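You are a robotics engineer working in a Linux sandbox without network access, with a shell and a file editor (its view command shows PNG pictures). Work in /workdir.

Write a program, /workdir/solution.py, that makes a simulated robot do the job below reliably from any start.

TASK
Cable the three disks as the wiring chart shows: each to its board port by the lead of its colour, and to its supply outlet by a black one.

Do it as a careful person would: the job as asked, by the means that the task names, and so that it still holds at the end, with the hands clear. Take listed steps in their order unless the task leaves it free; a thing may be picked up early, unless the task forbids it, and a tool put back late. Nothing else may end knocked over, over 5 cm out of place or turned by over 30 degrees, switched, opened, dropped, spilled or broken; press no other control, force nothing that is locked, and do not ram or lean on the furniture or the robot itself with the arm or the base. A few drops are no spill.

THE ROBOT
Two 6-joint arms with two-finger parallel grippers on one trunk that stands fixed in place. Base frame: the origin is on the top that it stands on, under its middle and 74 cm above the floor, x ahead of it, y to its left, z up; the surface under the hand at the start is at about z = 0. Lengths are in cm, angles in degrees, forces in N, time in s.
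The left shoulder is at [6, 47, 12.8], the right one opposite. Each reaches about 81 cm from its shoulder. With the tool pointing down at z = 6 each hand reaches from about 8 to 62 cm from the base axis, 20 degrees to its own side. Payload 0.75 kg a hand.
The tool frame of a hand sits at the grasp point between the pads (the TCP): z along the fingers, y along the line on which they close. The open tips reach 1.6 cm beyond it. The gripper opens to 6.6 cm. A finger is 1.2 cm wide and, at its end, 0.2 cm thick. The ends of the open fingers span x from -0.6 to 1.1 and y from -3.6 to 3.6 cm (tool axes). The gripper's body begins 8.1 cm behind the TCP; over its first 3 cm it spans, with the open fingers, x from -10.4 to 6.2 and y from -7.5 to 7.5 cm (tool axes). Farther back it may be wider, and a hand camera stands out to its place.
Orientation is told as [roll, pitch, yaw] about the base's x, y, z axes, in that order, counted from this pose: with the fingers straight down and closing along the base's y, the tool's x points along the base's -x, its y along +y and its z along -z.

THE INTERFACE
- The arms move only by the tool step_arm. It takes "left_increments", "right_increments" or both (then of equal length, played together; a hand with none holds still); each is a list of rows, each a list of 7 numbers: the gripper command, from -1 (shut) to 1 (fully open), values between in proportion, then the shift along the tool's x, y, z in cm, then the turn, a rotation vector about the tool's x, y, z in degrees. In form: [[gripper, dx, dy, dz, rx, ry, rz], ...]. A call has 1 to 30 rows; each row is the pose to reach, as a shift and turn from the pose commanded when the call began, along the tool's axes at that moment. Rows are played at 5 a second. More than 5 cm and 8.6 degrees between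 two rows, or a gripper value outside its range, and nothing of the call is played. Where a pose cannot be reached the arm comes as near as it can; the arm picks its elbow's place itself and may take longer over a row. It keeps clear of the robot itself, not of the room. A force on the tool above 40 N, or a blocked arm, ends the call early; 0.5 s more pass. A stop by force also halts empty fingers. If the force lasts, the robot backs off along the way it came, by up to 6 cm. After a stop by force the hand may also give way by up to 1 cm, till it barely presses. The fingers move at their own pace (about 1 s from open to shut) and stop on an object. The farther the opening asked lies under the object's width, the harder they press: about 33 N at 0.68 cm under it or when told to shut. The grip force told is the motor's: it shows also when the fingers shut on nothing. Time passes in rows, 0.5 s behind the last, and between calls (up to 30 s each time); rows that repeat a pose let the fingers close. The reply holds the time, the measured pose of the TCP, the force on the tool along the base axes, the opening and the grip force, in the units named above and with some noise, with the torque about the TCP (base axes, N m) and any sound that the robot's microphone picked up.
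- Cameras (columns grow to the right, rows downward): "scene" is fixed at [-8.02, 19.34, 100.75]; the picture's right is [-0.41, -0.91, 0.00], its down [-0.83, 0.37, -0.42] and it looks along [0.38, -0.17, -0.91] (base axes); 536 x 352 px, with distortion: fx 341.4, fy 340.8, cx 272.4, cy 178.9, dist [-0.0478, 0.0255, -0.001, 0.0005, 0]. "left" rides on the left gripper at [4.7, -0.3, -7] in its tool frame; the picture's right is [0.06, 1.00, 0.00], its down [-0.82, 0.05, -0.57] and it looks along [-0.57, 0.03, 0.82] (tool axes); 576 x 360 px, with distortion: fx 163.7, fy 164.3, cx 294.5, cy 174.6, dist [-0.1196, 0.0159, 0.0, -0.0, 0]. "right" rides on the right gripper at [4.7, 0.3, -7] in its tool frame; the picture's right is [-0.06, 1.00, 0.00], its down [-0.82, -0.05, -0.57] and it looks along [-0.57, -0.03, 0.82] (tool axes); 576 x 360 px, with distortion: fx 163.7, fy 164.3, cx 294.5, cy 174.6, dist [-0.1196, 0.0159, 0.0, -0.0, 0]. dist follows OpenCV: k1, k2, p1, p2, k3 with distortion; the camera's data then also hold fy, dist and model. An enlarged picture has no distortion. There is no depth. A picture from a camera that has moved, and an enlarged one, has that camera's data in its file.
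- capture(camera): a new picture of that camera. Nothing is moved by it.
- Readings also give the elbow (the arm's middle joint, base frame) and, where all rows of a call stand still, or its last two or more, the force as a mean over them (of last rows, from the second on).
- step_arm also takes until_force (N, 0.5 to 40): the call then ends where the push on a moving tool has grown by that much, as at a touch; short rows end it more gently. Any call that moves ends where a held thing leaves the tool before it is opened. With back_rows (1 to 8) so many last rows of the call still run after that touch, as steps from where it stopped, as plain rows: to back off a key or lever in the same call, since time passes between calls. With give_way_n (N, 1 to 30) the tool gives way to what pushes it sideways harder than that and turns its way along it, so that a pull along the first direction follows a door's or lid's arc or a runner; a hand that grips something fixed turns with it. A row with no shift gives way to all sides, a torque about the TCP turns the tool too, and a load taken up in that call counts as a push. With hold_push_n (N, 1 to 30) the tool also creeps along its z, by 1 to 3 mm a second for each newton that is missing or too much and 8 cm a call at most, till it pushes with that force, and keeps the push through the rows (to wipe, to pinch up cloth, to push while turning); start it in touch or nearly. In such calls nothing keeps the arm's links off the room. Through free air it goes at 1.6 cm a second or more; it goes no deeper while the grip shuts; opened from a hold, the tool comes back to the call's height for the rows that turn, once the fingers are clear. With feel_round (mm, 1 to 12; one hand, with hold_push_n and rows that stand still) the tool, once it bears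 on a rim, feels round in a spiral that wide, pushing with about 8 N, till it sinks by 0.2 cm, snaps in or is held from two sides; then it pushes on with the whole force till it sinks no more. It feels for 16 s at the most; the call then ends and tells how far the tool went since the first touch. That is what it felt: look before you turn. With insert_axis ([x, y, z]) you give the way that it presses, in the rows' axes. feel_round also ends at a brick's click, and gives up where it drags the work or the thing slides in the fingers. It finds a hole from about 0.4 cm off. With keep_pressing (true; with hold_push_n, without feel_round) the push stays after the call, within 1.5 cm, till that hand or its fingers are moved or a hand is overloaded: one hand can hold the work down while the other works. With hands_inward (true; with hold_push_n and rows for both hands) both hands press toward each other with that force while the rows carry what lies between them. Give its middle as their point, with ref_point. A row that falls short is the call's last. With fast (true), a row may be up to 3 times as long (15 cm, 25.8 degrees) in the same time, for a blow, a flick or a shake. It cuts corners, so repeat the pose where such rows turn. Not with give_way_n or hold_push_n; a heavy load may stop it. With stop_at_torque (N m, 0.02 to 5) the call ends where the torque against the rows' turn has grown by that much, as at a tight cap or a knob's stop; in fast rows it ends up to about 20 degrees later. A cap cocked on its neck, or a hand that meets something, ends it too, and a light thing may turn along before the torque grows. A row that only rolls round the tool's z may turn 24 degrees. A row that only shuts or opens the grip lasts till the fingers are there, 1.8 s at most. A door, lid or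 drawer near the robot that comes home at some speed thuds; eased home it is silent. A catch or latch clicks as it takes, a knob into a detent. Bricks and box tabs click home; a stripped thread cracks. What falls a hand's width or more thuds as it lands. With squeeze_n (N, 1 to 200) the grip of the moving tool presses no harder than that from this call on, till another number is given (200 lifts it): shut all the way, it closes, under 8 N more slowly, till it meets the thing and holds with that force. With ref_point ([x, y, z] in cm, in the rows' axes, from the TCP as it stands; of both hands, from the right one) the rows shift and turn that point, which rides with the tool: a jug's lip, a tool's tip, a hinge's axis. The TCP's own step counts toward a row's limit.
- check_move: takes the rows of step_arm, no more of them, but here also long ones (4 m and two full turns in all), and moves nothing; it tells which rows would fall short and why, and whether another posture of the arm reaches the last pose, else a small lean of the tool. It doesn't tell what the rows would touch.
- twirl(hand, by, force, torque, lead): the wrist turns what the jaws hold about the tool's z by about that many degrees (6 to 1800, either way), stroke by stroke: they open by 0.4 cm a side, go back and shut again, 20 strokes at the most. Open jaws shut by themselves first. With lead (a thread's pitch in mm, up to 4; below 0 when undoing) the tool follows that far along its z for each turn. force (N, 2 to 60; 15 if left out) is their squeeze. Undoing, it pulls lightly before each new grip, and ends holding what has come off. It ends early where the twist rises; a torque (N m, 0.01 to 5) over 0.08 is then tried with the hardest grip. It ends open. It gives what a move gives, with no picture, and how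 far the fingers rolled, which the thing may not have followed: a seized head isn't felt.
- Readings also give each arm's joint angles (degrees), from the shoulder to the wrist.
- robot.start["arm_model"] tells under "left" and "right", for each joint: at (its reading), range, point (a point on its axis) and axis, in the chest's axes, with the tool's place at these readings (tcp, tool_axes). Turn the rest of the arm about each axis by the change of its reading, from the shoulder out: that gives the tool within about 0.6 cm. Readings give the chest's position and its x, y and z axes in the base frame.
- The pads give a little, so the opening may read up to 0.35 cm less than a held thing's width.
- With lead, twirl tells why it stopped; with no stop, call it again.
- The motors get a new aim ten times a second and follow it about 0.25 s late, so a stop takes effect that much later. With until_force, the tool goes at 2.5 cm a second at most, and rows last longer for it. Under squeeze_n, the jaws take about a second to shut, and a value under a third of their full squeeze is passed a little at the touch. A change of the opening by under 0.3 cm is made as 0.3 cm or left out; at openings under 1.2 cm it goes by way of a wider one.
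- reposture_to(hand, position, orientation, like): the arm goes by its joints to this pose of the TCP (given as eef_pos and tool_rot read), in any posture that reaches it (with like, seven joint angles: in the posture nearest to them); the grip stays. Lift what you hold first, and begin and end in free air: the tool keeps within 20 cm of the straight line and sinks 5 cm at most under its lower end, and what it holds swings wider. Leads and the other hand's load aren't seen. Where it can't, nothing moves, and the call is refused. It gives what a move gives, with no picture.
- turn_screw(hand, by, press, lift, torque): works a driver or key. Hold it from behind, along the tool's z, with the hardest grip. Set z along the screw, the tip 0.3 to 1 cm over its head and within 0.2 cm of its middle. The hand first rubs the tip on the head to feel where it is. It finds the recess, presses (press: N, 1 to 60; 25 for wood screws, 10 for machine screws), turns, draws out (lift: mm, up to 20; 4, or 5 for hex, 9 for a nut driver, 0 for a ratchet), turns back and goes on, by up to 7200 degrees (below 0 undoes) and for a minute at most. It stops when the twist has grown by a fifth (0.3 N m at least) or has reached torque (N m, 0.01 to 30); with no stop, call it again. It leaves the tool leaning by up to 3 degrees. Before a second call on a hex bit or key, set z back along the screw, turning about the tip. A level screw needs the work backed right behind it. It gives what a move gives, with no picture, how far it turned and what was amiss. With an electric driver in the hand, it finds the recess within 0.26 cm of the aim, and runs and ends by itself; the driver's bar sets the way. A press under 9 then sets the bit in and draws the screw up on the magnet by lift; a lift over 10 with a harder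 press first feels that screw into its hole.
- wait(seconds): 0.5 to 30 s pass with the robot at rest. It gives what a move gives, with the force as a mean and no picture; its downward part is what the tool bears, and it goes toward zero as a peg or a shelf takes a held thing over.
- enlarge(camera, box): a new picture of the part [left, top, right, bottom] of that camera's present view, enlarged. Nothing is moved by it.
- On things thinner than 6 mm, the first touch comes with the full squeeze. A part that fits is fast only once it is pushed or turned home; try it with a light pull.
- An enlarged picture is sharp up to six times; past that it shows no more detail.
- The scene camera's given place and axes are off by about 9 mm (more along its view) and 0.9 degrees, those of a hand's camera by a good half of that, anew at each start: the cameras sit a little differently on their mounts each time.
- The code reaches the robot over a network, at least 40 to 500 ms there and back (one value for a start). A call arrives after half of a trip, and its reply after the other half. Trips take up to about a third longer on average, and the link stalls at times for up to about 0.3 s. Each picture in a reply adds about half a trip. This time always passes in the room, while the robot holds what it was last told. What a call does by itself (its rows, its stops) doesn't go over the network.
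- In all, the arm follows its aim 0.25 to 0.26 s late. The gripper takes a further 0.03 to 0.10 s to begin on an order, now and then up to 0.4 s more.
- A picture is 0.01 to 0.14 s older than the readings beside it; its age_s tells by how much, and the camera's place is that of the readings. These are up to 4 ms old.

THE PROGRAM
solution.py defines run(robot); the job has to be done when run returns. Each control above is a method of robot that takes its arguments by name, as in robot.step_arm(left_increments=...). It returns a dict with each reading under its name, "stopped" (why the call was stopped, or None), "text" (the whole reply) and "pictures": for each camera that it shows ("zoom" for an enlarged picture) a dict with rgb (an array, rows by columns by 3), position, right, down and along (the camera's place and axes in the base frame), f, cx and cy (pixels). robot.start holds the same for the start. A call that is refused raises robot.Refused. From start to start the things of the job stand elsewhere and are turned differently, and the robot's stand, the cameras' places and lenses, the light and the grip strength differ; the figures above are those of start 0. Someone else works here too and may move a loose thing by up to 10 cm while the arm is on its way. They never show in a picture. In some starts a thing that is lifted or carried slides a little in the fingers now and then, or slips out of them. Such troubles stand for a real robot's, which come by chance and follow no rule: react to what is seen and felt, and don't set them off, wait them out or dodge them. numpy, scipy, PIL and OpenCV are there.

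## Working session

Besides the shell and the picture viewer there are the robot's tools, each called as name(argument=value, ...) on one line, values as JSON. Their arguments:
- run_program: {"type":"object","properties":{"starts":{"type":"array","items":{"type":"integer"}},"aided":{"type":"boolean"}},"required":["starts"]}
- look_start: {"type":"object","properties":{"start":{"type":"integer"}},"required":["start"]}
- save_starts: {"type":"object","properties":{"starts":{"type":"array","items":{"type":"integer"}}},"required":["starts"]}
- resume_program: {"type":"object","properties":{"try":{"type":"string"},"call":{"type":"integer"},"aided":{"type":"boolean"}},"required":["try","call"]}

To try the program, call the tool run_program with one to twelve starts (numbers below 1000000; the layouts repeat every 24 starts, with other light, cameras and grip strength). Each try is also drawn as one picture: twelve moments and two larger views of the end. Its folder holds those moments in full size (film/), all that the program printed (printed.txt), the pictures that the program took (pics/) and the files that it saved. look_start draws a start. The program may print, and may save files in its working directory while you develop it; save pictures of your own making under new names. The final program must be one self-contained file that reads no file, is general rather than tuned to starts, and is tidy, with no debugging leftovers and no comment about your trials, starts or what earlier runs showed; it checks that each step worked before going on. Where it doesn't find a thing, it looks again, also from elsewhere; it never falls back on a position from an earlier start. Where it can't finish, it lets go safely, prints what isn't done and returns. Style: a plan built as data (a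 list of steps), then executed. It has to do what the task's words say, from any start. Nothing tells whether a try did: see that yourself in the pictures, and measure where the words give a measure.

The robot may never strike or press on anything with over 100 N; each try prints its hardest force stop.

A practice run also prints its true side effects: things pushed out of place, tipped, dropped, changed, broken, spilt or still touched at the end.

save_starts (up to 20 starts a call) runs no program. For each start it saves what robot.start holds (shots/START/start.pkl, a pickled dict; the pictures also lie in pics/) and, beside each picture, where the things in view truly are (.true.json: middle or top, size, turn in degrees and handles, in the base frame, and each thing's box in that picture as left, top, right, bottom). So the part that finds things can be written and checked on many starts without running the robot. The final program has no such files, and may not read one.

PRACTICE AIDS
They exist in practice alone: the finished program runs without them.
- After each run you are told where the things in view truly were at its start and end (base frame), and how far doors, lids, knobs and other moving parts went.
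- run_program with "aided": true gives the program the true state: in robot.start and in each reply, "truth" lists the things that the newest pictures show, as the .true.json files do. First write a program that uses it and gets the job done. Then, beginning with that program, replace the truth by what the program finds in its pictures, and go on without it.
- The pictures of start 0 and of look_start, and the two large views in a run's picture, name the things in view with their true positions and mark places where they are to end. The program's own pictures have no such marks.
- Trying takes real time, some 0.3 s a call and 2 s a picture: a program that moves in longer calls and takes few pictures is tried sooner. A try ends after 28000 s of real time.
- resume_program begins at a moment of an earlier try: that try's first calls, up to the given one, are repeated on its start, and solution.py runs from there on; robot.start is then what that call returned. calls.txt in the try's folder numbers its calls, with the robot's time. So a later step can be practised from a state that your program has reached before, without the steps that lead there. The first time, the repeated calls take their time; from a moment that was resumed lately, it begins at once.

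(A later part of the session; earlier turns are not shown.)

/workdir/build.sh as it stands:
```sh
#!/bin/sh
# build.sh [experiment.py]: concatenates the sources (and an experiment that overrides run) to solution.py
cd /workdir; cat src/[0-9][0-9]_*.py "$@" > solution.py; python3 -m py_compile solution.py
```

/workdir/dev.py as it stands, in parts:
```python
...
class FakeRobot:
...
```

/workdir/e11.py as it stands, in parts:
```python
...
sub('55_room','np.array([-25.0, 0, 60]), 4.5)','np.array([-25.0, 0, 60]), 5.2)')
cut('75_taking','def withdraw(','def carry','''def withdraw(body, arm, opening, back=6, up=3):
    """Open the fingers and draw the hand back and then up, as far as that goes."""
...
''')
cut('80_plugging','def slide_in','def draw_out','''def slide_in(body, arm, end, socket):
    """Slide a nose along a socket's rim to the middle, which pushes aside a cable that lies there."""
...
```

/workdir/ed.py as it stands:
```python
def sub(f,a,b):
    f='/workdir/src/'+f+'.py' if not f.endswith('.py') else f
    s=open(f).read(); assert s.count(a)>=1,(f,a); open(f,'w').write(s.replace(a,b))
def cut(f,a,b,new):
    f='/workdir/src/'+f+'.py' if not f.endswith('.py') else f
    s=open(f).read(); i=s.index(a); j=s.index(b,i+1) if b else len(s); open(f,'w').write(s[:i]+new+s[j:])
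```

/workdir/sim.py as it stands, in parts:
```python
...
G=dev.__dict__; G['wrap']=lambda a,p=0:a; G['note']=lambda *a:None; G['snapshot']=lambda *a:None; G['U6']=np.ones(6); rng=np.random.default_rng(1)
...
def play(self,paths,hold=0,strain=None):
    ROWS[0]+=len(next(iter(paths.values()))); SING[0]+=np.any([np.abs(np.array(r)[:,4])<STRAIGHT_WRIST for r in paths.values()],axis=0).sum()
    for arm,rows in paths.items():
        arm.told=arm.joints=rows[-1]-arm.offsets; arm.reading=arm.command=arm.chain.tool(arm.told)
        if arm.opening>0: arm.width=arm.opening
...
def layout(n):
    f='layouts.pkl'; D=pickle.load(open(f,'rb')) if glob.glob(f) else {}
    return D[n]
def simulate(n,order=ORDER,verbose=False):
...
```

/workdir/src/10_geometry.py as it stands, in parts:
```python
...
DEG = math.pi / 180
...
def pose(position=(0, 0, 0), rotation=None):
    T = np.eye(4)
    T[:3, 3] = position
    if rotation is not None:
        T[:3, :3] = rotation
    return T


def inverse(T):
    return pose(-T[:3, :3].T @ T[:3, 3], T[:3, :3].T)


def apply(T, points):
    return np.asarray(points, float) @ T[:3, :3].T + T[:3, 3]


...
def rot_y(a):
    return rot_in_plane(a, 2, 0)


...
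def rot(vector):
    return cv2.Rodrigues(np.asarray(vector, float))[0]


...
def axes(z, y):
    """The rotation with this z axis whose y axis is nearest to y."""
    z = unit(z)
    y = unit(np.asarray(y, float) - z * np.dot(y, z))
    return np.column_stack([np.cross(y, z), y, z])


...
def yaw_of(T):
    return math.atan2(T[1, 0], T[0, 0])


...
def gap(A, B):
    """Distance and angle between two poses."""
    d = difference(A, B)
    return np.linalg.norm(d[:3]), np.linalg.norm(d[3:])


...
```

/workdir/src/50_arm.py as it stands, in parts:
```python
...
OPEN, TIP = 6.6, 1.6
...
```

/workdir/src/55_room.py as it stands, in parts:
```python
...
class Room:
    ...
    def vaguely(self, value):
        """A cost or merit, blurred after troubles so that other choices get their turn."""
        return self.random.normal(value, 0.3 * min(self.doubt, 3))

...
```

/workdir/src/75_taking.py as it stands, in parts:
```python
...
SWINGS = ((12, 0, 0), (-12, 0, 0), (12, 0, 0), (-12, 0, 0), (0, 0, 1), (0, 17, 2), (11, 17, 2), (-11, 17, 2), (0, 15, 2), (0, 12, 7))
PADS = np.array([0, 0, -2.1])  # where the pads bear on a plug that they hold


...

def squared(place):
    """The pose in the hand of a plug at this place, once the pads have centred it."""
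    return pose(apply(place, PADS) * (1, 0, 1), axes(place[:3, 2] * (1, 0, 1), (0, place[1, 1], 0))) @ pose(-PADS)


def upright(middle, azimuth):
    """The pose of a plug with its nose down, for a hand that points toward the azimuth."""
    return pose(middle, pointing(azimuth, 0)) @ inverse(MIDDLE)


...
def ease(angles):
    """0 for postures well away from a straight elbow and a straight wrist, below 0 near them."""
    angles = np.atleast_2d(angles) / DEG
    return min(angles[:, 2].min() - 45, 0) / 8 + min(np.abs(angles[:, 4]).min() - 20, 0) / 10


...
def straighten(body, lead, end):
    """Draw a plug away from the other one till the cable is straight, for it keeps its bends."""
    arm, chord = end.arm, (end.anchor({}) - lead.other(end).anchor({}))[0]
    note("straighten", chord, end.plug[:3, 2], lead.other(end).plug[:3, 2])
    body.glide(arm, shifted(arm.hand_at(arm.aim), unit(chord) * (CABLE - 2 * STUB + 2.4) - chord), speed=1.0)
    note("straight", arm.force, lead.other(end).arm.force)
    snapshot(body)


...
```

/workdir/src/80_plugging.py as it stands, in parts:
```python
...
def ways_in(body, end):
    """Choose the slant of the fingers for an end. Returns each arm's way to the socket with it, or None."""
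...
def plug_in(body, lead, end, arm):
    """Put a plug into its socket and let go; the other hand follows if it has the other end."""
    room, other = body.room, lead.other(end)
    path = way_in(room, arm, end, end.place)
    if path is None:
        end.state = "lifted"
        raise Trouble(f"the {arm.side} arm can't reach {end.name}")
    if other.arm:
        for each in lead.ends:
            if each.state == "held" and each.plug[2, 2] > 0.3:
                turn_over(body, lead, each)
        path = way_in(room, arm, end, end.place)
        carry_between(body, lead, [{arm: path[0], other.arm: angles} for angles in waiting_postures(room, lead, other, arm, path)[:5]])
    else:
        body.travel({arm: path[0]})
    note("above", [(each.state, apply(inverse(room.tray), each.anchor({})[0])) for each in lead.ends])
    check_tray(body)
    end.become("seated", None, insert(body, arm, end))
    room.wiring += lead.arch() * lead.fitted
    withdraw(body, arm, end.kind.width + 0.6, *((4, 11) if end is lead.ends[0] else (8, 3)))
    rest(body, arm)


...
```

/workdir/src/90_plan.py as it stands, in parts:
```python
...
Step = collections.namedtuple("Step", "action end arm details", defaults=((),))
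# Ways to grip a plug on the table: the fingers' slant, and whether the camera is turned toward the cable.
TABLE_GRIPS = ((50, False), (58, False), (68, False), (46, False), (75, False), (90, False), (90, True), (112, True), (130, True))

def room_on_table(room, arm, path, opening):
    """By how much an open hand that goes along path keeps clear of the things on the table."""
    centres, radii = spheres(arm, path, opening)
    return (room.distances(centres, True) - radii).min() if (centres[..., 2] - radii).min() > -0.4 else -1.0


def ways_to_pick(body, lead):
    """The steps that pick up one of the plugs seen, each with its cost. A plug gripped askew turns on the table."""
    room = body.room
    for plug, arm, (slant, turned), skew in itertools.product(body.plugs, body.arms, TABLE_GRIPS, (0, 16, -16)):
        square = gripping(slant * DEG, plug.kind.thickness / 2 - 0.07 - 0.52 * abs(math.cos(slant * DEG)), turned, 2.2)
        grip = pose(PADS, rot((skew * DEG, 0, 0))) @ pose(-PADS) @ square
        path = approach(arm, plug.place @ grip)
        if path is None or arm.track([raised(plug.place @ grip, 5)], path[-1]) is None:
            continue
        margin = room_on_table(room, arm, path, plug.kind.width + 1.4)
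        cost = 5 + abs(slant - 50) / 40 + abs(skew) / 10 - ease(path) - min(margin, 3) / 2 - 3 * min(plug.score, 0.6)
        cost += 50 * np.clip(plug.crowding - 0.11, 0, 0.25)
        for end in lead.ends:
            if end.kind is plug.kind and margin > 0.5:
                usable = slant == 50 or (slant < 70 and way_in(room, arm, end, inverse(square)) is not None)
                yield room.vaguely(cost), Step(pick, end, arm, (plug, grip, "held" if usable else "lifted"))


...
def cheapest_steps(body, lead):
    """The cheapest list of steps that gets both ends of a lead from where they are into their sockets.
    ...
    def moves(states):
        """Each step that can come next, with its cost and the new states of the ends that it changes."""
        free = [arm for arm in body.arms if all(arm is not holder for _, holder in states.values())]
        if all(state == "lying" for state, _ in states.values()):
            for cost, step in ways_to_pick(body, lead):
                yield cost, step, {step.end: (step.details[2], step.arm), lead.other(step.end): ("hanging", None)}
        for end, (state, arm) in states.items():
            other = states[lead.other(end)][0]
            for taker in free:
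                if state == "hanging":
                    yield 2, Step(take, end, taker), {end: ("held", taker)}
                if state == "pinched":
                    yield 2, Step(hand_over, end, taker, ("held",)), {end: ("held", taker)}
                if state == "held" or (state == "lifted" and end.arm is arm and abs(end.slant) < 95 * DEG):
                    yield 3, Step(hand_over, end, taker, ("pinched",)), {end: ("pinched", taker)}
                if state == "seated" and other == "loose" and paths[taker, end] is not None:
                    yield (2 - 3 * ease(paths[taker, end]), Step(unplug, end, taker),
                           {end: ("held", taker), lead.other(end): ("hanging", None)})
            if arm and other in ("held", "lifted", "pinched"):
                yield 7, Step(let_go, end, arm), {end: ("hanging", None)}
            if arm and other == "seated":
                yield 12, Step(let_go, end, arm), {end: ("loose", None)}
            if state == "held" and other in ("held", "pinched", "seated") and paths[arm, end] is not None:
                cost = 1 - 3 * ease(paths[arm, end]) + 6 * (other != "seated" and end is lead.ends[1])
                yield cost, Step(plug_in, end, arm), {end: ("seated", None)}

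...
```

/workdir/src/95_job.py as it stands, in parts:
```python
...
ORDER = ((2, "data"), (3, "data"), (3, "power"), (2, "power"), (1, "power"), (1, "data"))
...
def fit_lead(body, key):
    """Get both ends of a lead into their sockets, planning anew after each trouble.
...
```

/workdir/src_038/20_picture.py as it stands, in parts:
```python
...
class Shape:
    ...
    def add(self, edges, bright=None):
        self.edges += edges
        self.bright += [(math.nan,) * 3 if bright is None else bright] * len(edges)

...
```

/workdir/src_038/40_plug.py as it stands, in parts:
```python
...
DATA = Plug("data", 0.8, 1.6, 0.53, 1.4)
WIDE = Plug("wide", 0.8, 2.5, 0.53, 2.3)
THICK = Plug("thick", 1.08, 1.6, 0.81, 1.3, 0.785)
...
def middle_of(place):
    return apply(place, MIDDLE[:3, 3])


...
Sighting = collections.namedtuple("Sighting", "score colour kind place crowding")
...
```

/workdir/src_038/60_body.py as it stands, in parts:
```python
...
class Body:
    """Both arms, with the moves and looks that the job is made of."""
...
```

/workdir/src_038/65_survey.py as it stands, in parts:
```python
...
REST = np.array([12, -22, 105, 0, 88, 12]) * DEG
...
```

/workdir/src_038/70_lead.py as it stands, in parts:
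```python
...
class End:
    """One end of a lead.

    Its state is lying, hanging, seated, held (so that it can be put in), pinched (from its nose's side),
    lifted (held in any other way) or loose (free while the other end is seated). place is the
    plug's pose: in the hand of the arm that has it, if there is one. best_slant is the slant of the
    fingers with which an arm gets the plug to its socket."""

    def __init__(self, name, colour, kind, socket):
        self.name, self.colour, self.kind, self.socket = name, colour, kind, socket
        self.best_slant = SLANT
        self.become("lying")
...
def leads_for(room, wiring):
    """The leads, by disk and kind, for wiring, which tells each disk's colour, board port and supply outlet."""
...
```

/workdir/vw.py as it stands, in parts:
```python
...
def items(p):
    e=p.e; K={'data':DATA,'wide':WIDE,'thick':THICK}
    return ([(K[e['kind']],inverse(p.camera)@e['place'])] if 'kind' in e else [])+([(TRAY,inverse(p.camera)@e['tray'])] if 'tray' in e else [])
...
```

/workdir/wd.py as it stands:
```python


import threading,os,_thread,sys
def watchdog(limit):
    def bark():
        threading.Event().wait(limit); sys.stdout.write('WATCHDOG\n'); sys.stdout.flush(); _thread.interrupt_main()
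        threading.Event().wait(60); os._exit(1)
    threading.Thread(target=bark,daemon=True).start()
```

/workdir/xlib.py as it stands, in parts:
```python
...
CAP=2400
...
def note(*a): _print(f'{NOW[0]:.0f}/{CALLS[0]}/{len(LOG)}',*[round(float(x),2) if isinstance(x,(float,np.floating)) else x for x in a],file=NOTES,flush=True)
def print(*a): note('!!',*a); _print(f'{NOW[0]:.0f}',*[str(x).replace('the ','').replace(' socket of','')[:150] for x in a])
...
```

View /workdir/v/a.png

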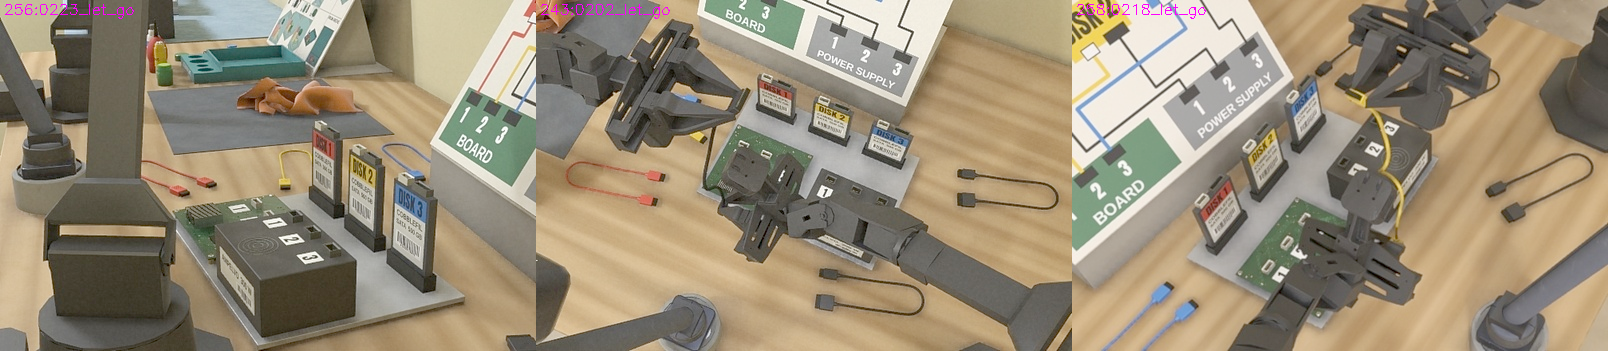

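```bash
cd /workdir && export OMP_NUM_THREADS=1; cat > t60.py <<'E'
from sim import *
import sim
def plans(n):
    tray,chart,plugs=layout(n); body=sim.BODY=Body(FakeRobot(n)); room=body.room; room.tray,room.chart=tray,chart
    PL=[Sighting(s,c,{'data':DATA,'wide':WIDE,'thick':THICK}[k],T,0) for s,c,k,T in plugs]
    for arm in body.arms: play(body,{arm:REST[None]})
    leads=leads_for(room,{1:('red',1,1),2:('yellow',2,2),3:('blue',3,3)}); out=[]
    for k in ORDER:
        lead=room.lead=leads[k]; body.plugs=[p for p in PL if p.colour==lead.colour]
        steps=cheapest_steps(body,lead)
        if not steps: out.append(f'{k} NONE'); continue
        plug,grip,state=steps[0].details; g=inverse(grip)
        near=sorted((o for o in PL if o.colour==lead.colour),key=lambda o:gap(o.place,plug.place)[0])[:2]; PL=[o for o in PL if not any(o is k for k in near)]
        s=' '.join(f'{st.action.__name__[:4]}-{st.arm.side[0]}{lead.ends.index(st.end)}' for st in steps)
        if state!='held' or len(steps)!=4 or steps[2].end is lead.ends[1]: out.append(f'{lead.colour[:3]}{k[0]} {state} {math.atan2(g[0,2],g[2,2])/DEG:.0f} {middle_of(plug.place)[:2].round()} {yaw_of(plug.place@pose(rotation=rot_y(-90*DEG)))/DEG:.0f}: '+s)
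    print(n,tray[:2,3].round(),' | '.join(out),flush=True)
for n in eval(sys.argv[1]): plans(n)
E
timeout 500 python3 t60.py "range(24)"
```

```text
0 [34. -5.] bla3 held 50 [ 34. -29.] 114: pick-r1 hand-l1 take-r0 plug-r0 hand-r1 plug-r1 | bla2 held 58 [ 17. -17.] 92: pick-r1 hand-l1 take-r0 plug-r0 hand-r1 plug-r1
1 [31. -6.] bla3 held 50 [ 35. -28.] 90: pick-r1 hand-l1 take-r0 plug-r0 hand-r1 plug-r1 | bla2 held 50 [ 44. -33.] 77: pick-r1 hand-l1 take-r0 plug-r0 hand-r1 plug-r1
2 [28. -6.] bla3 held 50 [ 36. -30.] 77: pick-r1 hand-l1 take-r0 plug-r0 hand-r1 plug-r1
3 [32. -7.] bla3 held 50 [ 36. -28.] 87: pick-r1 hand-l1 take-r0 plug-r0 hand-r1 plug-r1 | bla2 held 50 [ 44. -33.] 106: pick-r1 hand-l1 take-r0 plug-r0 hand-r1 plug-r1 | bla1 lifted -112 [ 12. -18.] 103: pick-l0 take-r1 let_-l0 take-l0 plug-l0 plug-r1
4 [37.  0.] bla3 held 50 [ 47. -22.] 97: pick-r1 hand-l1 take-r0 plug-r0 hand-r1 plug-r1 | red1 held 50 [18.  8.] -96: pick-l1 hand-r1 take-l0 plug-l0 hand-l1 plug-l1
5 [23. -6.] bla3 held 68 [ 25. -31.] 79: pick-r1 hand-l1 take-r0 plug-r0 hand-r1 plug-r1 | bla2 held 58 [  6. -22.] 59: pick-r1 hand-l1 take-r0 plug-r0 hand-r1 plug-r1
6 [28.  1.] bla3 held 50 [ 53. -21.] 105: pick-r1 hand-l1 take-r0 plug-r0 hand-r1 plug-r1 | red1 held 68 [ 9. 13.] -98: pick-l1 hand-r1 take-l0 plug-l0 hand-l1 plug-l1
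7 [ 32. -10.] bla3 held 50 [ 46. -33.] 107: pick-r1 hand-l1 take-r0 plug-r0 hand-r1 plug-r1 | bla2 held 50 [ 37. -35.] 107: pick-r1 hand-l1 take-r0 plug-r0 hand-r1 plug-r1
8 [28. -6.] bla3 held 50 [ 36. -27.] 103: pick-r1 hand-l1 take-r0 plug-r0 hand-r1 plug-r1 | bla2 held 58 [ 24. -30.] 93: pick-r1 hand-l1 take-r0 plug-r0 hand-r1 plug-r1
9 [29. -1.] bla3 held 50 [ 43. -26.] 69: pick-r1 hand-l1 take-r0 plug-r0 hand-r1 plug-r1
10 [33. -5.] bla3 held 50 [ 29. -28.] 87: pick-r1 hand-l1 take-r0 plug-r0 hand-r1 plug-r1 | bla2 held 68 [ 15. -21.] 76: pick-r1 hand-l1 take-r0 plug-r0 hand-r1 plug-r1
11 [28. -0.] bla3 held 50 [ 35. -24.] 91: pick-r1 hand-l1 take-r0 plug-r0 hand-r1 plug-r1 | red1 held 68 [25. 22.] -70: pick-l1 hand-r1 take-l0 plug-l0 hand-l1 plug-l1
12 [33. -7.] bla3 held 50 [ 26. -31.] 131: pick-r1 hand-l1 take-r0 plug-r0 hand-r1 plug-r1 | bla2 held 50 [ 47. -31.] 59: pick-r1 hand-l1 take-r0 plug-r0 hand-r1 plug-r1
13 [32. -6.] bla3 held 50 [ 23. -29.] 121: pick-r1 hand-l1 take-r0 plug-r0 hand-r1 plug-r1 | bla2 held 50 [ 36. -31.] 92: pick-r1 hand-l1 take-r0 plug-r0 hand-r1 plug-r1
14 [28.  0.] bla3 held 50 [ 31. -27.] 91: pick-r1 hand-l1 take-r0 plug-r0 hand-r1 plug-r1 | red1 held 68 [ 6. 16.] -81: pick-l1 hand-r1 take-l0 plug-l0 hand-l1 plug-l1
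15 [25. -1.] bla3 held 50 [ 49. -18.] 113: pick-r1 hand-l1 take-r0 plug-r0 hand-r1 plug-r1 | red1 held 50 [23. 24.] -100: pick-l1 hand-r1 take-l0 plug-l0 hand-l1 plug-l1
16 [ 28. -27.] yel2 held 50 [33. -4.] -101: pick-l0 take-r1 let_-l0 hand-l1 take-r0 plug-r0 hand-r1 plug-r1 | blu3 held 50 [52. -6.] -89: pick-l0 take-r1 let_-l0 hand-l1 take-r0 plug-r0 hand-r1 plug-r1 | bla3 held 50 [ 27. -52.] 68: pick-r1 hand-l1 take-r0 plug-r0 hand-r1 plug-r1 | bla2 held 50 [ 37. -50.] 89: pick-r1 hand-l1 take-r0 plug-r0 hand-r1 plug-r1 | bla1 held 50 [ 48. -52.] 79: pick-r1 hand-l1 take-r0 plug-r0 hand-r1 plug-r1 | red1 held 68 [18. -3.] -57: pick-r1 hand-l1 take-r0 plug-r0 hand-r1 plug-r1
17 [36. -7.] bla3 held 50 [ 35. -31.] 132: pick-r1 hand-l1 take-r0 plug-r0 hand-r1 plug-r1 | bla2 held 50 [ 19. -28.] 117: pick-r1 hand-l1 take-r0 plug-r0 hand-r1 plug-r1
18 [34. -5.] bla3 held 50 [ 50. -29.] 83: pick-r1 hand-l1 take-r0 plug-r0 hand-r1 plug-r1 | bla2 held 50 [ 34. -30.] 63: pick-r1 hand-l1 take-r0 plug-r0 hand-r1 plug-r1
19 [32. -6.] bla3 held 50 [ 35. -30.] 83: pick-r1 hand-l1 take-r0 plug-r0 hand-r1 plug-r1 | bla2 held 50 [ 46. -32.] 91: pick-r1 hand-l1 take-r0 plug-r0 hand-r1 plug-r1
20 [25. -2.] bla3 held 50 [ 41. -24.] 69: pick-r1 hand-l1 take-r0 plug-r0 hand-r1 plug-r1
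21 [26. -6.] bla3 held 50 [ 36. -32.] 74: pick-r1 hand-l1 take-r0 plug-r0 hand-r1 plug-r1 | bla2 held 50 [ 26. -28.] 91: pick-r1 hand-l1 take-r0 plug-r0 hand-r1 plug-r1 | bla1 held 50 [ 31. -31.] 74: pick-r0 hand-l0 take-r1 plug-r1 hand-r0 plug-r0
22 [27. -6.] bla3 held 50 [ 36. -29.] 92: pick-r1 hand-l1 take-r0 plug-r0 hand-r1 plug-r1 | bla2 held 50 [ 47. -26.] 108: pick-r1 hand-l1 take-r0 plug-r0 hand-r1 plug-r1
23 [33. -2.] bla3 held 50 [ 36. -24.] 88: pick-r1 hand-l1 take-r0 plug-r0 hand-r1 plug-r1 | red1 held 50 [19. 22.] -107: pick-l1 hand-r1 take-l0 plug-l0 hand-l1 plug-l1
```

```bash
cd /workdir && export OMP_NUM_THREADS=1; cat > t61.py <<'E'
from sim import *
import sim
for n in (3,21):
    tray,chart,plugs=layout(n); body=sim.BODY=Body(FakeRobot(n)); room=body.room; room.tray,room.chart=tray,chart
    PL=[Sighting(s,c,{'data':DATA,'wide':WIDE,'thick':THICK}[k],T,0) for s,c,k,T in plugs]
    for arm in body.arms: play(body,{arm:REST[None]})
    leads=leads_for(room,{1:('red',1,1),2:('yellow',2,2),3:('blue',3,3)})
    lead=room.lead=leads[1,'power']; body.plugs=[p for p in PL if p.colour==lead.colour]
    print(n,[(p.kind.name,middle_of(p.place)[:2].round()) for p in body.plugs])
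    print({(a.side,lead.ends.index(e)):(None if p is None else round(ease(p),1)) for e in lead.ends for a,p in ways_in(body,e).items()})
    seen=set()
    for c,st in sorted(ways_to_pick(body,lead),key=lambda x:x[0]):
        plug,grip,state=st.details; g=inverse(grip); key=(st.arm.side,plug.kind.name,tuple(middle_of(plug.place)[:2].round()),state,round(math.atan2(g[0,2],g[2,2])/DEG/30))
        if key not in seen: seen.add(key); print(round(c,1),*key[:4],round(math.atan2(g[0,2],g[2,2])/DEG))
E
timeout 500 python3 t61.py | sed 's/np.float64//g'; grep -v "^   ...[0-9]: [a-z0-9_ -]*$" sim_all.txt | head -60
```

```text
3 [('wide', array([ 12., -18.])), ('thick', array([ 17., -17.])), ('wide', array([ 31., -28.])), ('wide', array([ 39., -34.])), ('thick', array([ 44., -33.])), ('thick', array([ 36., -28.]))]
{('left', 0): 0.0, ('right', 0): 0.0, ('left', 1): None, ('right', 1): 0.0}
1.7 right wide ((31.0), (-28.0)) held 50
1.7 right wide ((39.0), (-34.0)) held 50
1.7 right thick ((44.0), (-33.0)) held 50
1.7 right thick ((36.0), (-28.0)) held 50
2.3 right wide ((31.0), (-28.0)) lifted 75
2.3 right wide ((39.0), (-34.0)) lifted 75
2.3 right thick ((44.0), (-33.0)) lifted 75
2.3 right thick ((36.0), (-28.0)) lifted 75
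2.7 right wide ((39.0), (-34.0)) lifted 90
2.7 right thick ((44.0), (-33.0)) lifted 90
2.7 right thick ((36.0), (-28.0)) lifted 90
3.0 right wide ((31.0), (-28.0)) lifted -90
3.1 right wide ((12.0), (-18.0)) lifted 90
3.1 right wide ((12.0), (-18.0)) lifted -90
3.1 right wide ((39.0), (-34.0)) lifted -90
3.2 right wide ((12.0), (-18.0)) lifted 75
3.3 right wide ((12.0), (-18.0)) held 68
3.3 right wide ((12.0), (-18.0)) lifted -112
3.4 left wide ((12.0), (-18.0)) lifted -112
3.4 right wide ((31.0), (-28.0)) lifted 90
3.4 right thick ((36.0), (-28.0)) lifted -90
4.0 right wide ((39.0), (-34.0)) lifted -112
4.5 right thick ((17.0), (-17.0)) lifted -112
5.4 right thick ((44.0), (-33.0)) lifted -90
6.0 left thick ((17.0), (-17.0)) lifted -112
21 [('thick', array([ 36., -32.])), ('wide', array([ 31., -31.])), ('wide', array([ 21., -28.])), ('thick', array([ 26., -28.])), ('wide', array([ 44., -24.])), ('thick', array([ 36., -32.])), ('wide', array([ 31., -31.])), ('wide', array([ 44., -24.])), ('wide', array([ 44., -24.])), ('thick', array([ 48., -22.]))]
{('left', 0): 0.0, ('right', 0): (-0.2), ('left', 1): None, ('right', 1): 0.0}
1.7 right thick ((36.0), (-32.0)) held 50
1.7 right wide ((31.0), (-31.0)) held 50
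1.7 right thick ((26.0), (-28.0)) held 50
2.2 right wide ((21.0), (-28.0)) held 68
2.3 right thick ((36.0), (-32.0)) lifted 75
2.3 right wide ((31.0), (-31.0)) lifted 75
2.3 right wide ((21.0), (-28.0)) lifted 75
2.3 right thick ((26.0), (-28.0)) lifted 75
2.7 right thick ((36.0), (-32.0)) lifted 90
2.7 right wide ((31.0), (-31.0)) lifted 90
2.7 right wide ((21.0), (-28.0)) lifted -90
2.7 right thick ((26.0), (-28.0)) lifted -90
2.9 right wide ((44.0), (-24.0)) lifted 90
3.0 right wide ((44.0), (-24.0)) lifted 75
3.1 right wide ((44.0), (-24.0)) held 68
3.3 right wide ((21.0), (-28.0)) lifted 90
3.3 right thick ((26.0), (-28.0)) lifted 90
3.4 right wide ((44.0), (-24.0)) lifted -90
3.8 right thick ((36.0), (-32.0)) lifted -90
4.8 right wide ((31.0), (-31.0)) lifted -90
5.5 right thick ((36.0), (-32.0)) lifted -112
5.5 right wide ((31.0), (-31.0)) lifted -112
```

```bash
cd /workdir && export OMP_NUM_THREADS=1; pkill -f "sim.py range" ; cp -r src src_042; grep -n "PADS" src/*.py *.py | grep -v solution | cut -c1-140; grep -n -E "^(NOSE|LENGTH|DATA|WIDE|THICK|TIP)|NOSE,|LENGTH," src/*.py | head; python3 - <<'E'
from ed import *
sub('75_taking','STUB + 2.4)','STUB + 2.8)')
sub('75_taking','PADS = np.array([0, 0, -2.1])  # where the pads bear on a plug that they hold\n','')
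cut('75_taking','def squared(place):','def upright(','''def between_pads(grip):
    """The point on a plug's axis at which the pads bear on it."""
    return apply(grip, (0, 0, TIP - 0.2)) * (0, 0, 1)


def squared(place):
    """The pose in the hand of a plug at this place, once the pads have centred it."""
    pads = between_pads(inverse(place))
    return pose(apply(place, pads) * (1, 0, 1), axes(place[:3, 2] * (1, 0, 1), (0, place[1, 1], 0))) @ pose(-pads)


''')
cut('90_plan','# Ways to grip a plug on the table','def room_on_table','''# Ways to grip a plug on the table: the fingers' slant, whether the camera is turned toward the cable,
# and how far behind the nose's end the fingertips are.
TABLE_GRIPS = (*((slant, False, 2.2) for slant in (50, 58, 68, 46, 75, 90)), (90, True, 2.2),
               (90, False, 1.1), (90, True, 1.1), (112, True, 1.15), (130, True, 1.25))


''')
sub('90_plan','for plug, arm, (slant, turned), skew in','for plug, arm, (slant, turned, back), skew in')
sub('90_plan','turned, 2.2)\n        grip = pose(PADS, rot((skew * DEG, 0, 0))) @ pose(-PADS) @ square','turned, back)\n        grip = pose(between_pads(square), rot((skew * DEG, 0, 0))) @ pose(-between_pads(square)) @ square')
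sub('90_plan','''                yield room.vaguely(cost), Step(pick, end, arm, (plug, grip, "held" if usable else "lifted"))''','''                state = "held" if usable else "lifted" if back > 2 else "pinched"
                yield room.vaguely(cost), Step(pick, end, arm, (plug, grip, state))''')
sub('90_plan','(state == "lifted" and end.arm is arm and abs(end.slant) < 95 * DEG)','(state == "lifted" and (lead.lying or abs(end.slant) < 95 * DEG))')
sub('90_plan','cost = 5 + abs(slant - 50) / 40 +','cost = 5 + abs(slant - 50) / 40 + 1.5 * (slant > 80) +')
sub('80_plugging','if each.state == "held" and each.plug[2, 2] > 0.3:','if 0 < each.slant < 110 * DEG and each.plug[2, 2] > 0.3:')
sub('70_lead',"pinched (from its nose's side),","pinched (near its nose),")
E
./build.sh wd.py xlib.py; head -20 dev.py; timeout 500 python3 t60.py "(3,16,21,5,0,10)" | tr '|' '\n'
```

```text
src/75_taking.py:9:PADS = np.array([0, 0, -2.1])  # where the pads bear on a plug that they hold
src/75_taking.py:23:    return pose(apply(place, PADS) * (1, 0, 1), axes(place[:3, 2] * (1, 0, 1), (0, place[1, 1], 0))) @ pose(-PADS)
src/90_plan.py:19:        grip = pose(PADS, rot((skew * DEG, 0, 0))) @ pose(-PADS) @ square
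e6.py:9:        grip = pose(PADS, rot((skew * DEG, 0, 0))) @ pose(-PADS) @ square
e6.py:25:PADS = np.array([0, 0, -NOSE - 1.3])  # where the pads bear on a plug that they hold
e6.py:29:    return pose(apply(place, PADS) * (1, 0, 1), axes(place[:3, 2] * (1, 0, 1), (0, place[1, 1], 0))) @ pose(-PADS)
e7.py:99:sub('75_taking','''PADS = np''','''# Shifts of a lifted plug along the tray's depth, away from the tray's middle, and upward.
e7.py:101:PADS = np''')
e9.py:330:        grip = pose(PADS, rot((skew * DEG, 0, 0))) @ pose(-PADS) @ square
final_candidate_a.py:1576:PADS = np.array([0, 0, -2.1])  # where the pads bear on a plug that they hold
final_candidate_a.py:1590:    return pose(apply(place, PADS) * (1, 0, 1), axes(place[:3, 2] * (1, 0, 1), (0, place[1, 1], 0))) @ pose(-PADS)
final_candidate_a.py:2196:        grip = pose(PADS, rot((skew * DEG, 0, 0))) @ pose(-PADS) @ square
t21.py:6:    g=d['guess']; g=g@pose(PADS)@pose(rotation=rot_y((50-slant(d,g))*DEG*(not d['table'])))@pose(-PADS)
t26.py:6:        g=d['guess']; g=g@pose(PADS)@pose(rotation=rot_y((50-slant(d,g))*DEG*(not d['table'])))@pose(-PADS)
src/40_plug.py:3:NOSE, LENGTH, RADIUS, BEVEL = 0.745, 3.0, 0.08, 0.075
src/40_plug.py:19:        self.body = corners_of((RADIUS - x, x - RADIUS, RADIUS - y, y - RADIUS, RADIUS - LENGTH, -nose - RADIUS))
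src/40_plug.py:23:        self.boxes = [(-x, x, -y, y, -LENGTH, -nose), (BEVEL - nx, nx - BEVEL, BEVEL - ny, ny - BEVEL, -nose - 0.1, 0),
src/40_plug.py:60:DATA = Plug("data", 0.8, 1.6, 0.53, 1.4)
src/40_plug.py:61:WIDE = Plug("wide", 0.8, 2.5, 0.53, 2.3)
src/40_plug.py:62:THICK = Plug("thick", 1.08, 1.6, 0.81, 1.3, 0.785)
src/45_chart.py:10:DATA_LINES, POWER_LINES = (-14.85, -2.15, 10.55), (-10.6, 2.1, 14.8)
import glob,pickle,json,sys,time
exec(''.join(open(f).read() for f in sorted(glob.glob('/workdir/src/[0-9][0-9]_*.py'))))
from mont import mont
np.set_printoptions(precision=2,suppress=True,linewidth=200)
def campose(c): return pose(c['position'],Rotation.from_matrix(np.array([c['right'],c['down'],c['along']]).T).as_matrix())
def readpose(o,side): return pose(o[side+'_eef_pos'],Rotation.from_euler('xyz',o[side+'_tool_rot'],degrees=True).as_matrix()@np.diag([-1.,1,-1]))
def loadpic(f):
    c=json.load(open(f[:-4]+'.json')); c['rgb']=cv2.imread(f)[...,::-1].copy(); return Picture(c,campose(c))
def overlay(pic,items,k=1.0,gamma=0.6):
    im=cv2.resize(((pic.rgb[...,::-1]/255.)**gamma*255).astype(np.uint8),None,fx=k,fy=k,interpolation=cv2.INTER_CUBIC)
    for j,(shape,place) in enumerate(items):
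        for u,v in ((shape.marks(pic,place,3)[1]+0.5)*k-0.5).round().astype(int): im[v,u]=[(255,0,255),(255,255,0),(0,255,0)][j%3]
    return im
class FakeRobot:
    def __init__(s,n): s.start=pickle.load(open(f'/workdir/shots/{n%24}/start.pkl','rb'))
def load_survey(d,n):
    o=pickle.load(open(d+'/survey.pkl','rb')); body=Body(FakeRobot(n)); body.room.tray=o['tray']; pics=[]
    for a in body.arms:
        m=o['arms'][a.side]; a.offsets,a.bend,a.mount,a.given_mount=m['offsets'],m['bend'],m['mount'],m['given']
    for e in o['log']:
3 [32. -7.] bla3 held 50 [ 36. -28.] 87: pick-r1 hand-l1 take-r0 plug-r0 hand-r1 plug-r1 
 bla2 held 50 [ 44. -33.] 106: pick-r1 hand-l1 take-r0 plug-r0 hand-r1 plug-r1 
 bla1 pinched -90 [ 12. -18.] 103: pick-r0 hand-l0 take-r1 plug-l0 plug-r1
16 [ 28. -27.] yel2 lifted 75 [33. -4.] -101: pick-r1 hand-l1 take-r0 plug-r0 hand-r1 plug-r1 
 blu3 held 50 [52. -6.] -89: pick-l0 take-r1 let_-l0 hand-l1 take-r0 plug-r0 hand-r1 plug-r1 
 bla3 held 50 [ 27. -52.] 68: pick-r1 hand-l1 take-r0 plug-r0 hand-r1 plug-r1 
 bla2 held 50 [ 37. -50.] 89: pick-r1 hand-l1 take-r0 plug-r0 hand-r1 plug-r1 
 bla1 held 50 [ 48. -52.] 79: pick-r1 hand-l1 take-r0 plug-r0 hand-r1 plug-r1 
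 red1 pinched -90 [22. -0.] -58: pick-l1 take-r0 plug-r0 hand-r1 plug-r1
21 [26. -6.] bla3 held 50 [ 36. -32.] 74: pick-r1 hand-l1 take-r0 plug-r0 hand-r1 plug-r1 
 bla2 held 50 [ 26. -28.] 91: pick-r1 hand-l1 take-r0 plug-r0 hand-r1 plug-r1 
 bla1 pinched 90 [ 31. -31.] 74: pick-r0 hand-l0 take-r1 plug-l0 plug-r1
5 [23. -6.] bla3 held 68 [ 25. -31.] 79: pick-r1 hand-l1 take-r0 plug-r0 hand-r1 plug-r1 
 bla2 lifted 75 [  6. -22.] 59: pick-r1 hand-l1 take-r0 plug-r0 hand-r1 plug-r1
0 [34. -5.] bla3 held 50 [ 34. -29.] 114: pick-r1 hand-l1 take-r0 plug-r0 hand-r1 plug-r1 
 bla2 held 58 [ 17. -17.] 92: pick-r1 hand-l1 take-r0 plug-r0 hand-r1 plug-r1
10 [33. -5.] bla3 held 50 [ 29. -28.] 87: pick-r1 hand-l1 take-r0 plug-r0 hand-r1 plug-r1 
 bla2 held 68 [ 15. -21.] 76: pick-r1 hand-l1 take-r0 plug-r0 hand-r1 plug-r1
```

```bash
cd /workdir && export OMP_NUM_THREADS=1; python3 - <<'E'
from ed import *
sub('90_plan','1.5 * (slant > 80) +','0.7 * (slant > 70) + 0.8 * (slant > 80) +')
E
cat xlib.py | head -90; cat > t62.py <<'E'
from sim import *
import sim
G0=G['TABLE_GRIPS']
for n in eval(sys.argv[1]):
    for g in G0[-4:]:
        G['TABLE_GRIPS']=(g,); print(g,end=' '); simulate(n,((2,'data'),(1,'power')),True); sys.stdout.flush()
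E
(timeout 280 python3 t62.py "(3,21)" > t62a.txt &) ; timeout 280 python3 t62.py "(16,6)"; sleep 5; cat t62a.txt
```

```text
import pickle,time,os
np.set_printoptions(precision=2,suppress=True,linewidth=200)
LOG=[]; TAG=['']; NOW=[0.0]; BODY=[None]; T0=time.time()
U6=np.array([1,1,1,DEG,DEG,DEG])
def clock(): return f't={NOW[0]:.0f} real={time.time()-T0:.0f} cpu={time.process_time():.0f}'
def wrap(a, period=2 * math.pi): return (a + period / 2) % period - period / 2
_call=Body.call
def call(self,control,**a):
    BODY[0]=self; r=_call(self,control,**a); NOW[0]=r.get('t',NOW[0]); self.last=r; CALLS[0]+=1
    for l in r['text'].split('\n'):
        if l.startswith('heard'): (note if l=='heard: snap' else print)(l,TAG[0])
    if NOW[0]>CAP: raise Enough
    return r
class Enough(BaseException): pass
CAP=2400
Body.call=call
_look=Body.peer
def look(self,arm,*a,**k):
    p=_look(self,arm,*a,**k)
    LOG.append(dict(side=arm.side,reading=arm.reading,joints=arm.joints,width=arm.width,camera=p.camera,hand=arm.hand,t=NOW[0],
        data=dict(png=cv2.imencode('.png',np.asarray(p.rgb,np.uint8))[1],f=p.f,cx=p.centre[0],cy=p.centre[1]),covered=np.packbits(p.covered),tag=TAG[0],truth=self.last.get('truth')))
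    p.e=LOG[-1]; return p
Body.peer=look
LAY=[None]
def dump(body,name='log.pkl'):
    pickle.dump(dict(log=LOG,tray=body.room.tray,chart=body.room.chart,layout=LAY[0],arms={a.side:dict(offsets=a.offsets,bend=a.bend,mount=a.mount,given=a.given_mount) for a in body.arms}),open(name,'wb'))
NOTES=open('notes.txt','w'); _print=print; CALLS=[0]
def note(*a): _print(f'{NOW[0]:.0f}/{CALLS[0]}/{len(LOG)}',*[round(float(x),2) if isinstance(x,(float,np.floating)) else x for x in a],file=NOTES,flush=True)
def print(*a): note('!!',*a); _print(f'{NOW[0]:.0f}',*[str(x).replace('the ','').replace(' socket of','')[:150] for x in a])
def snapshot(body,trouble=False):
    lens=body.robot.start['pictures']['scene']; p=apply(inverse(camera_pose(lens)),apply(body.room.tray,(-4,0,10))); u,v=p[:2]/p[2]*lens['f']+(lens['cx'],lens['cy'])
    u,v=np.clip(u,140,396),np.clip(v,92,260)
    r=body.robot.enlarge(camera='scene',box=[u-140,v-92,u+140,v+92]); CALLS[0]+=1
    cv2.imwrite(f'snap_{NOW[0]:04.0f}_{TAG[0]}.jpg',np.asarray(r['pictures']['zoom']['rgb'],np.uint8)[...,::-1])
    note('TRUTH',' '.join(t['name'][:3]+':'+','.join(f'{x:.0f}' if k<2 else f'{x:.1f}' for k,x in enumerate(apply(inverse(body.room.tray),t['centre']))) for t in r.get('truth') or [] if 'plug' in t['name']))
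_refit=refit_plug
def refit_plug(picture,colour,kind,guess,spread,error):
    r=_refit(picture,colour,kind,guess,spread,error); picture.e.update(kind=kind.name,sunk=len(kind.outlines)==1,guess=guess,place=r[0],share=r[1],colour=colour); return r
_scan=scan_table
def scan_table(body,*a):
    TAG[0]='scan'; _scan(body,*a)
    note('SCAN',clock(),[(p.colour[:3]+p.kind.name[0],round(p.score,2),round(float(p.crowding),2),*middle_of(p.place)[:2].round().tolist()) for p in body.plugs])
    if LAY[0] is None:
        LAY[0]=(body.room.tray,body.room.chart,[]); note('TRAY',body.room.tray[:3,3],yaw_of(body.room.tray)/DEG)
    LAY[0][2].extend((p.score,p.colour,p.kind.name,p.place) for p in body.plugs)
_run=run
def run(robot):
    watchdog(4900)
    try: _run(robot)
    except (Enough,KeyboardInterrupt): print('ENOUGH')
    finally: print('END',clock(),dict(BODY[0].heard)); dump(BODY[0])
(90, False, 1.1) 16 [ 28.28 -26.6 ] 11s rows 1752 singular 21
   yel2: pick-r0 hand-l0 take-r1 let_-l0 hand-l1 take-r0 plug-r0 hand-r1 plug-r1
   bla1: pick-r0 hand-l0 take-r1 let_-l0 hand-l1 take-r0 plug-r0 hand-r1 plug-r1
(90, True, 1.1) 16 [ 28.28 -26.6 ] 7s rows 1442 singular 13
   yel2: pick-r0 hand-l0 take-r1 let_-l0 hand-l1 take-r0 plug-r0 hand-r1 plug-r1
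   bla1: pick-r0 hand-l0 take-r1 !!the right arm can't get at the hanging plug @take/find_in_reach
(112, True, 1.15) 16 [ 28.28 -26.6 ] 6s rows 1161 singular 14
   yel2: !!there is no way to fit it @plan_lead
   bla1: pick-r0 hand-l0 take-r1 let_-l0 hand-l1 take-r0 plug-r0 hand-r1 plug-r1
(130, True, 1.25) 16 [ 28.28 -26.6 ] 0s rows 4 singular 0
   yel2: !!there is no way to fit it @plan_lead
   bla1: !!there is no way to fit it @plan_lead
(90, False, 1.1) 6 [27.93  0.53] 5s rows 1182 singular 6
   yel2: pick-l0 hand-r0 take-l1 plug-r0 plug-l1
   bla1: pick-r1 take-l0 plug-l0 hand-l1 plug-l1
(90, True, 1.1) 6 [27.93  0.53] 13s rows 1236 singular 4
   yel2: pick-l0 hand-r0 take-l1 plug-r0 plug-l1
   bla1: pick-r1 take-l0 !!the left arm can't get at the hanging plug @take/find_in_reach
(112, True, 1.15) 6 [27.93  0.53] 6s rows 1386 singular 4
   yel2: pick-l0 hand-r0 take-l1 plug-r0 plug-l1
   bla1: pick-r0 hand-l0 take-r1 plug-l0 plug-r1
(130, True, 1.25) 6 [27.93  0.53] 3s rows 741 singular 4
   yel2: !!there is no way to fit it @plan_lead
   bla1: pick-r0 hand-l0 take-r1 plug-l0 plug-r1
(90, False, 1.1) 3 [32.22 -7.33] 5s rows 1156 singular 12
   yel2: pick-l1 take-r0 plug-r0 hand-r1 plug-r1
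   bla1: pick-r0 hand-l0 take-r1 plug-l0 plug-r1
(90, True, 1.1) 3 [32.22 -7.33] 5s rows 1199 singular 14
   yel2: pick-l1 take-r0 plug-r0 hand-r1 plug-r1
   bla1: pick-r0 hand-l0 take-r1 plug-l0 plug-r1
(112, True, 1.15) 3 [32.22 -7.33] 4s rows 1230 singular 11
   yel2: pick-l1 take-r0 plug-r0 hand-r1 plug-r1
   bla1: pick-r0 hand-l0 take-r1 plug-l0 plug-r1
(130, True, 1.25) 3 [32.22 -7.33] 2s rows 555 singular 5
   yel2: !!there is no way to fit it @plan_lead
   bla1: pick-r0 hand-l0 take-r1 plug-l0 plug-r1
(90, False, 1.1) 21 [26.36 -6.31] 6s rows 1337 singular 16
   yel2: pick-l1 take-r0 plug-r0 hand-r1 plug-r1
   bla1: pick-r0 hand-l0 take-r1 plug-l0 plug-r1
(90, True, 1.1) 21 [26.36 -6.31] 5s rows 1255 singular 34
   yel2: pick-l1 take-r0 plug-r0 hand-r1 plug-r1
   bla1: pick-r0 hand-l0 take-r1 plug-l0 plug-r1
(112, True, 1.15) 21 [26.36 -6.31] 3s rows 725 singular 6
   yel2: !!there is no way to fit it @plan_lead
   bla1: pick-r0 hand-l0 take-r1 plug-l0 plug-r1
(130, True, 1.25) 21 [26.36 -6.31] 0s rows 4 singular 0
   yel2: !!there is no way to fit it @plan_lead
   bla1: !!there is no way to fit it @plan_lead
```

```bash
cd /workdir && export OMP_NUM_THREADS=1; cat > x14.py <<'E'


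G0=TABLE_GRIPS
_scan2=scan_table; KEEP=[lambda p:True]
def scan_table(body,*a):
    _scan2(body,*a); body.plugs=[p for p in body.plugs if p.colour!='black' or KEEP[0](middle_of(p.place))] or body.plugs
def trials(body):
    global TABLE_GRIPS
    Y,B,R=(2,'data'),(1,'power'),(1,'data'); F9,T9,T11,T13=[(g,) for g in G0[-4:]]
    cases={(32.2,-7.3):([(Y,T9),(B,T9)],lambda p:p[0]<20),(26.4,-6.3):([(Y,F9),(B,F9)],lambda p:p[0]>40),(28.3,-26.6):([(Y,G0),(R,G0)],lambda p:True),
      (27.9,0.5):([(Y,T11),(B,T13)],lambda p:True),(34.3,-5.0):([(Y,F9),(B,T11)],lambda p:True),(36.8,0.3):([(Y,G0[5:6]),(B,G0[6:7])],lambda p:True)}
    todo,KEEP[0]=cases[min(cases,key=lambda c:np.linalg.norm(body.room.tray[:2,3]-c))]
    for key,TABLE_GRIPS in todo:
        note('CASE',key,TABLE_GRIPS[:1]); fit_lead(body,key); print(key,body.leads[key].fitted)
    raise Enough
JOB=[(survey,),(trials,)]; CAP=720
E
./build.sh wd.py xlib.py x14.py
```

```text
(no output)
```

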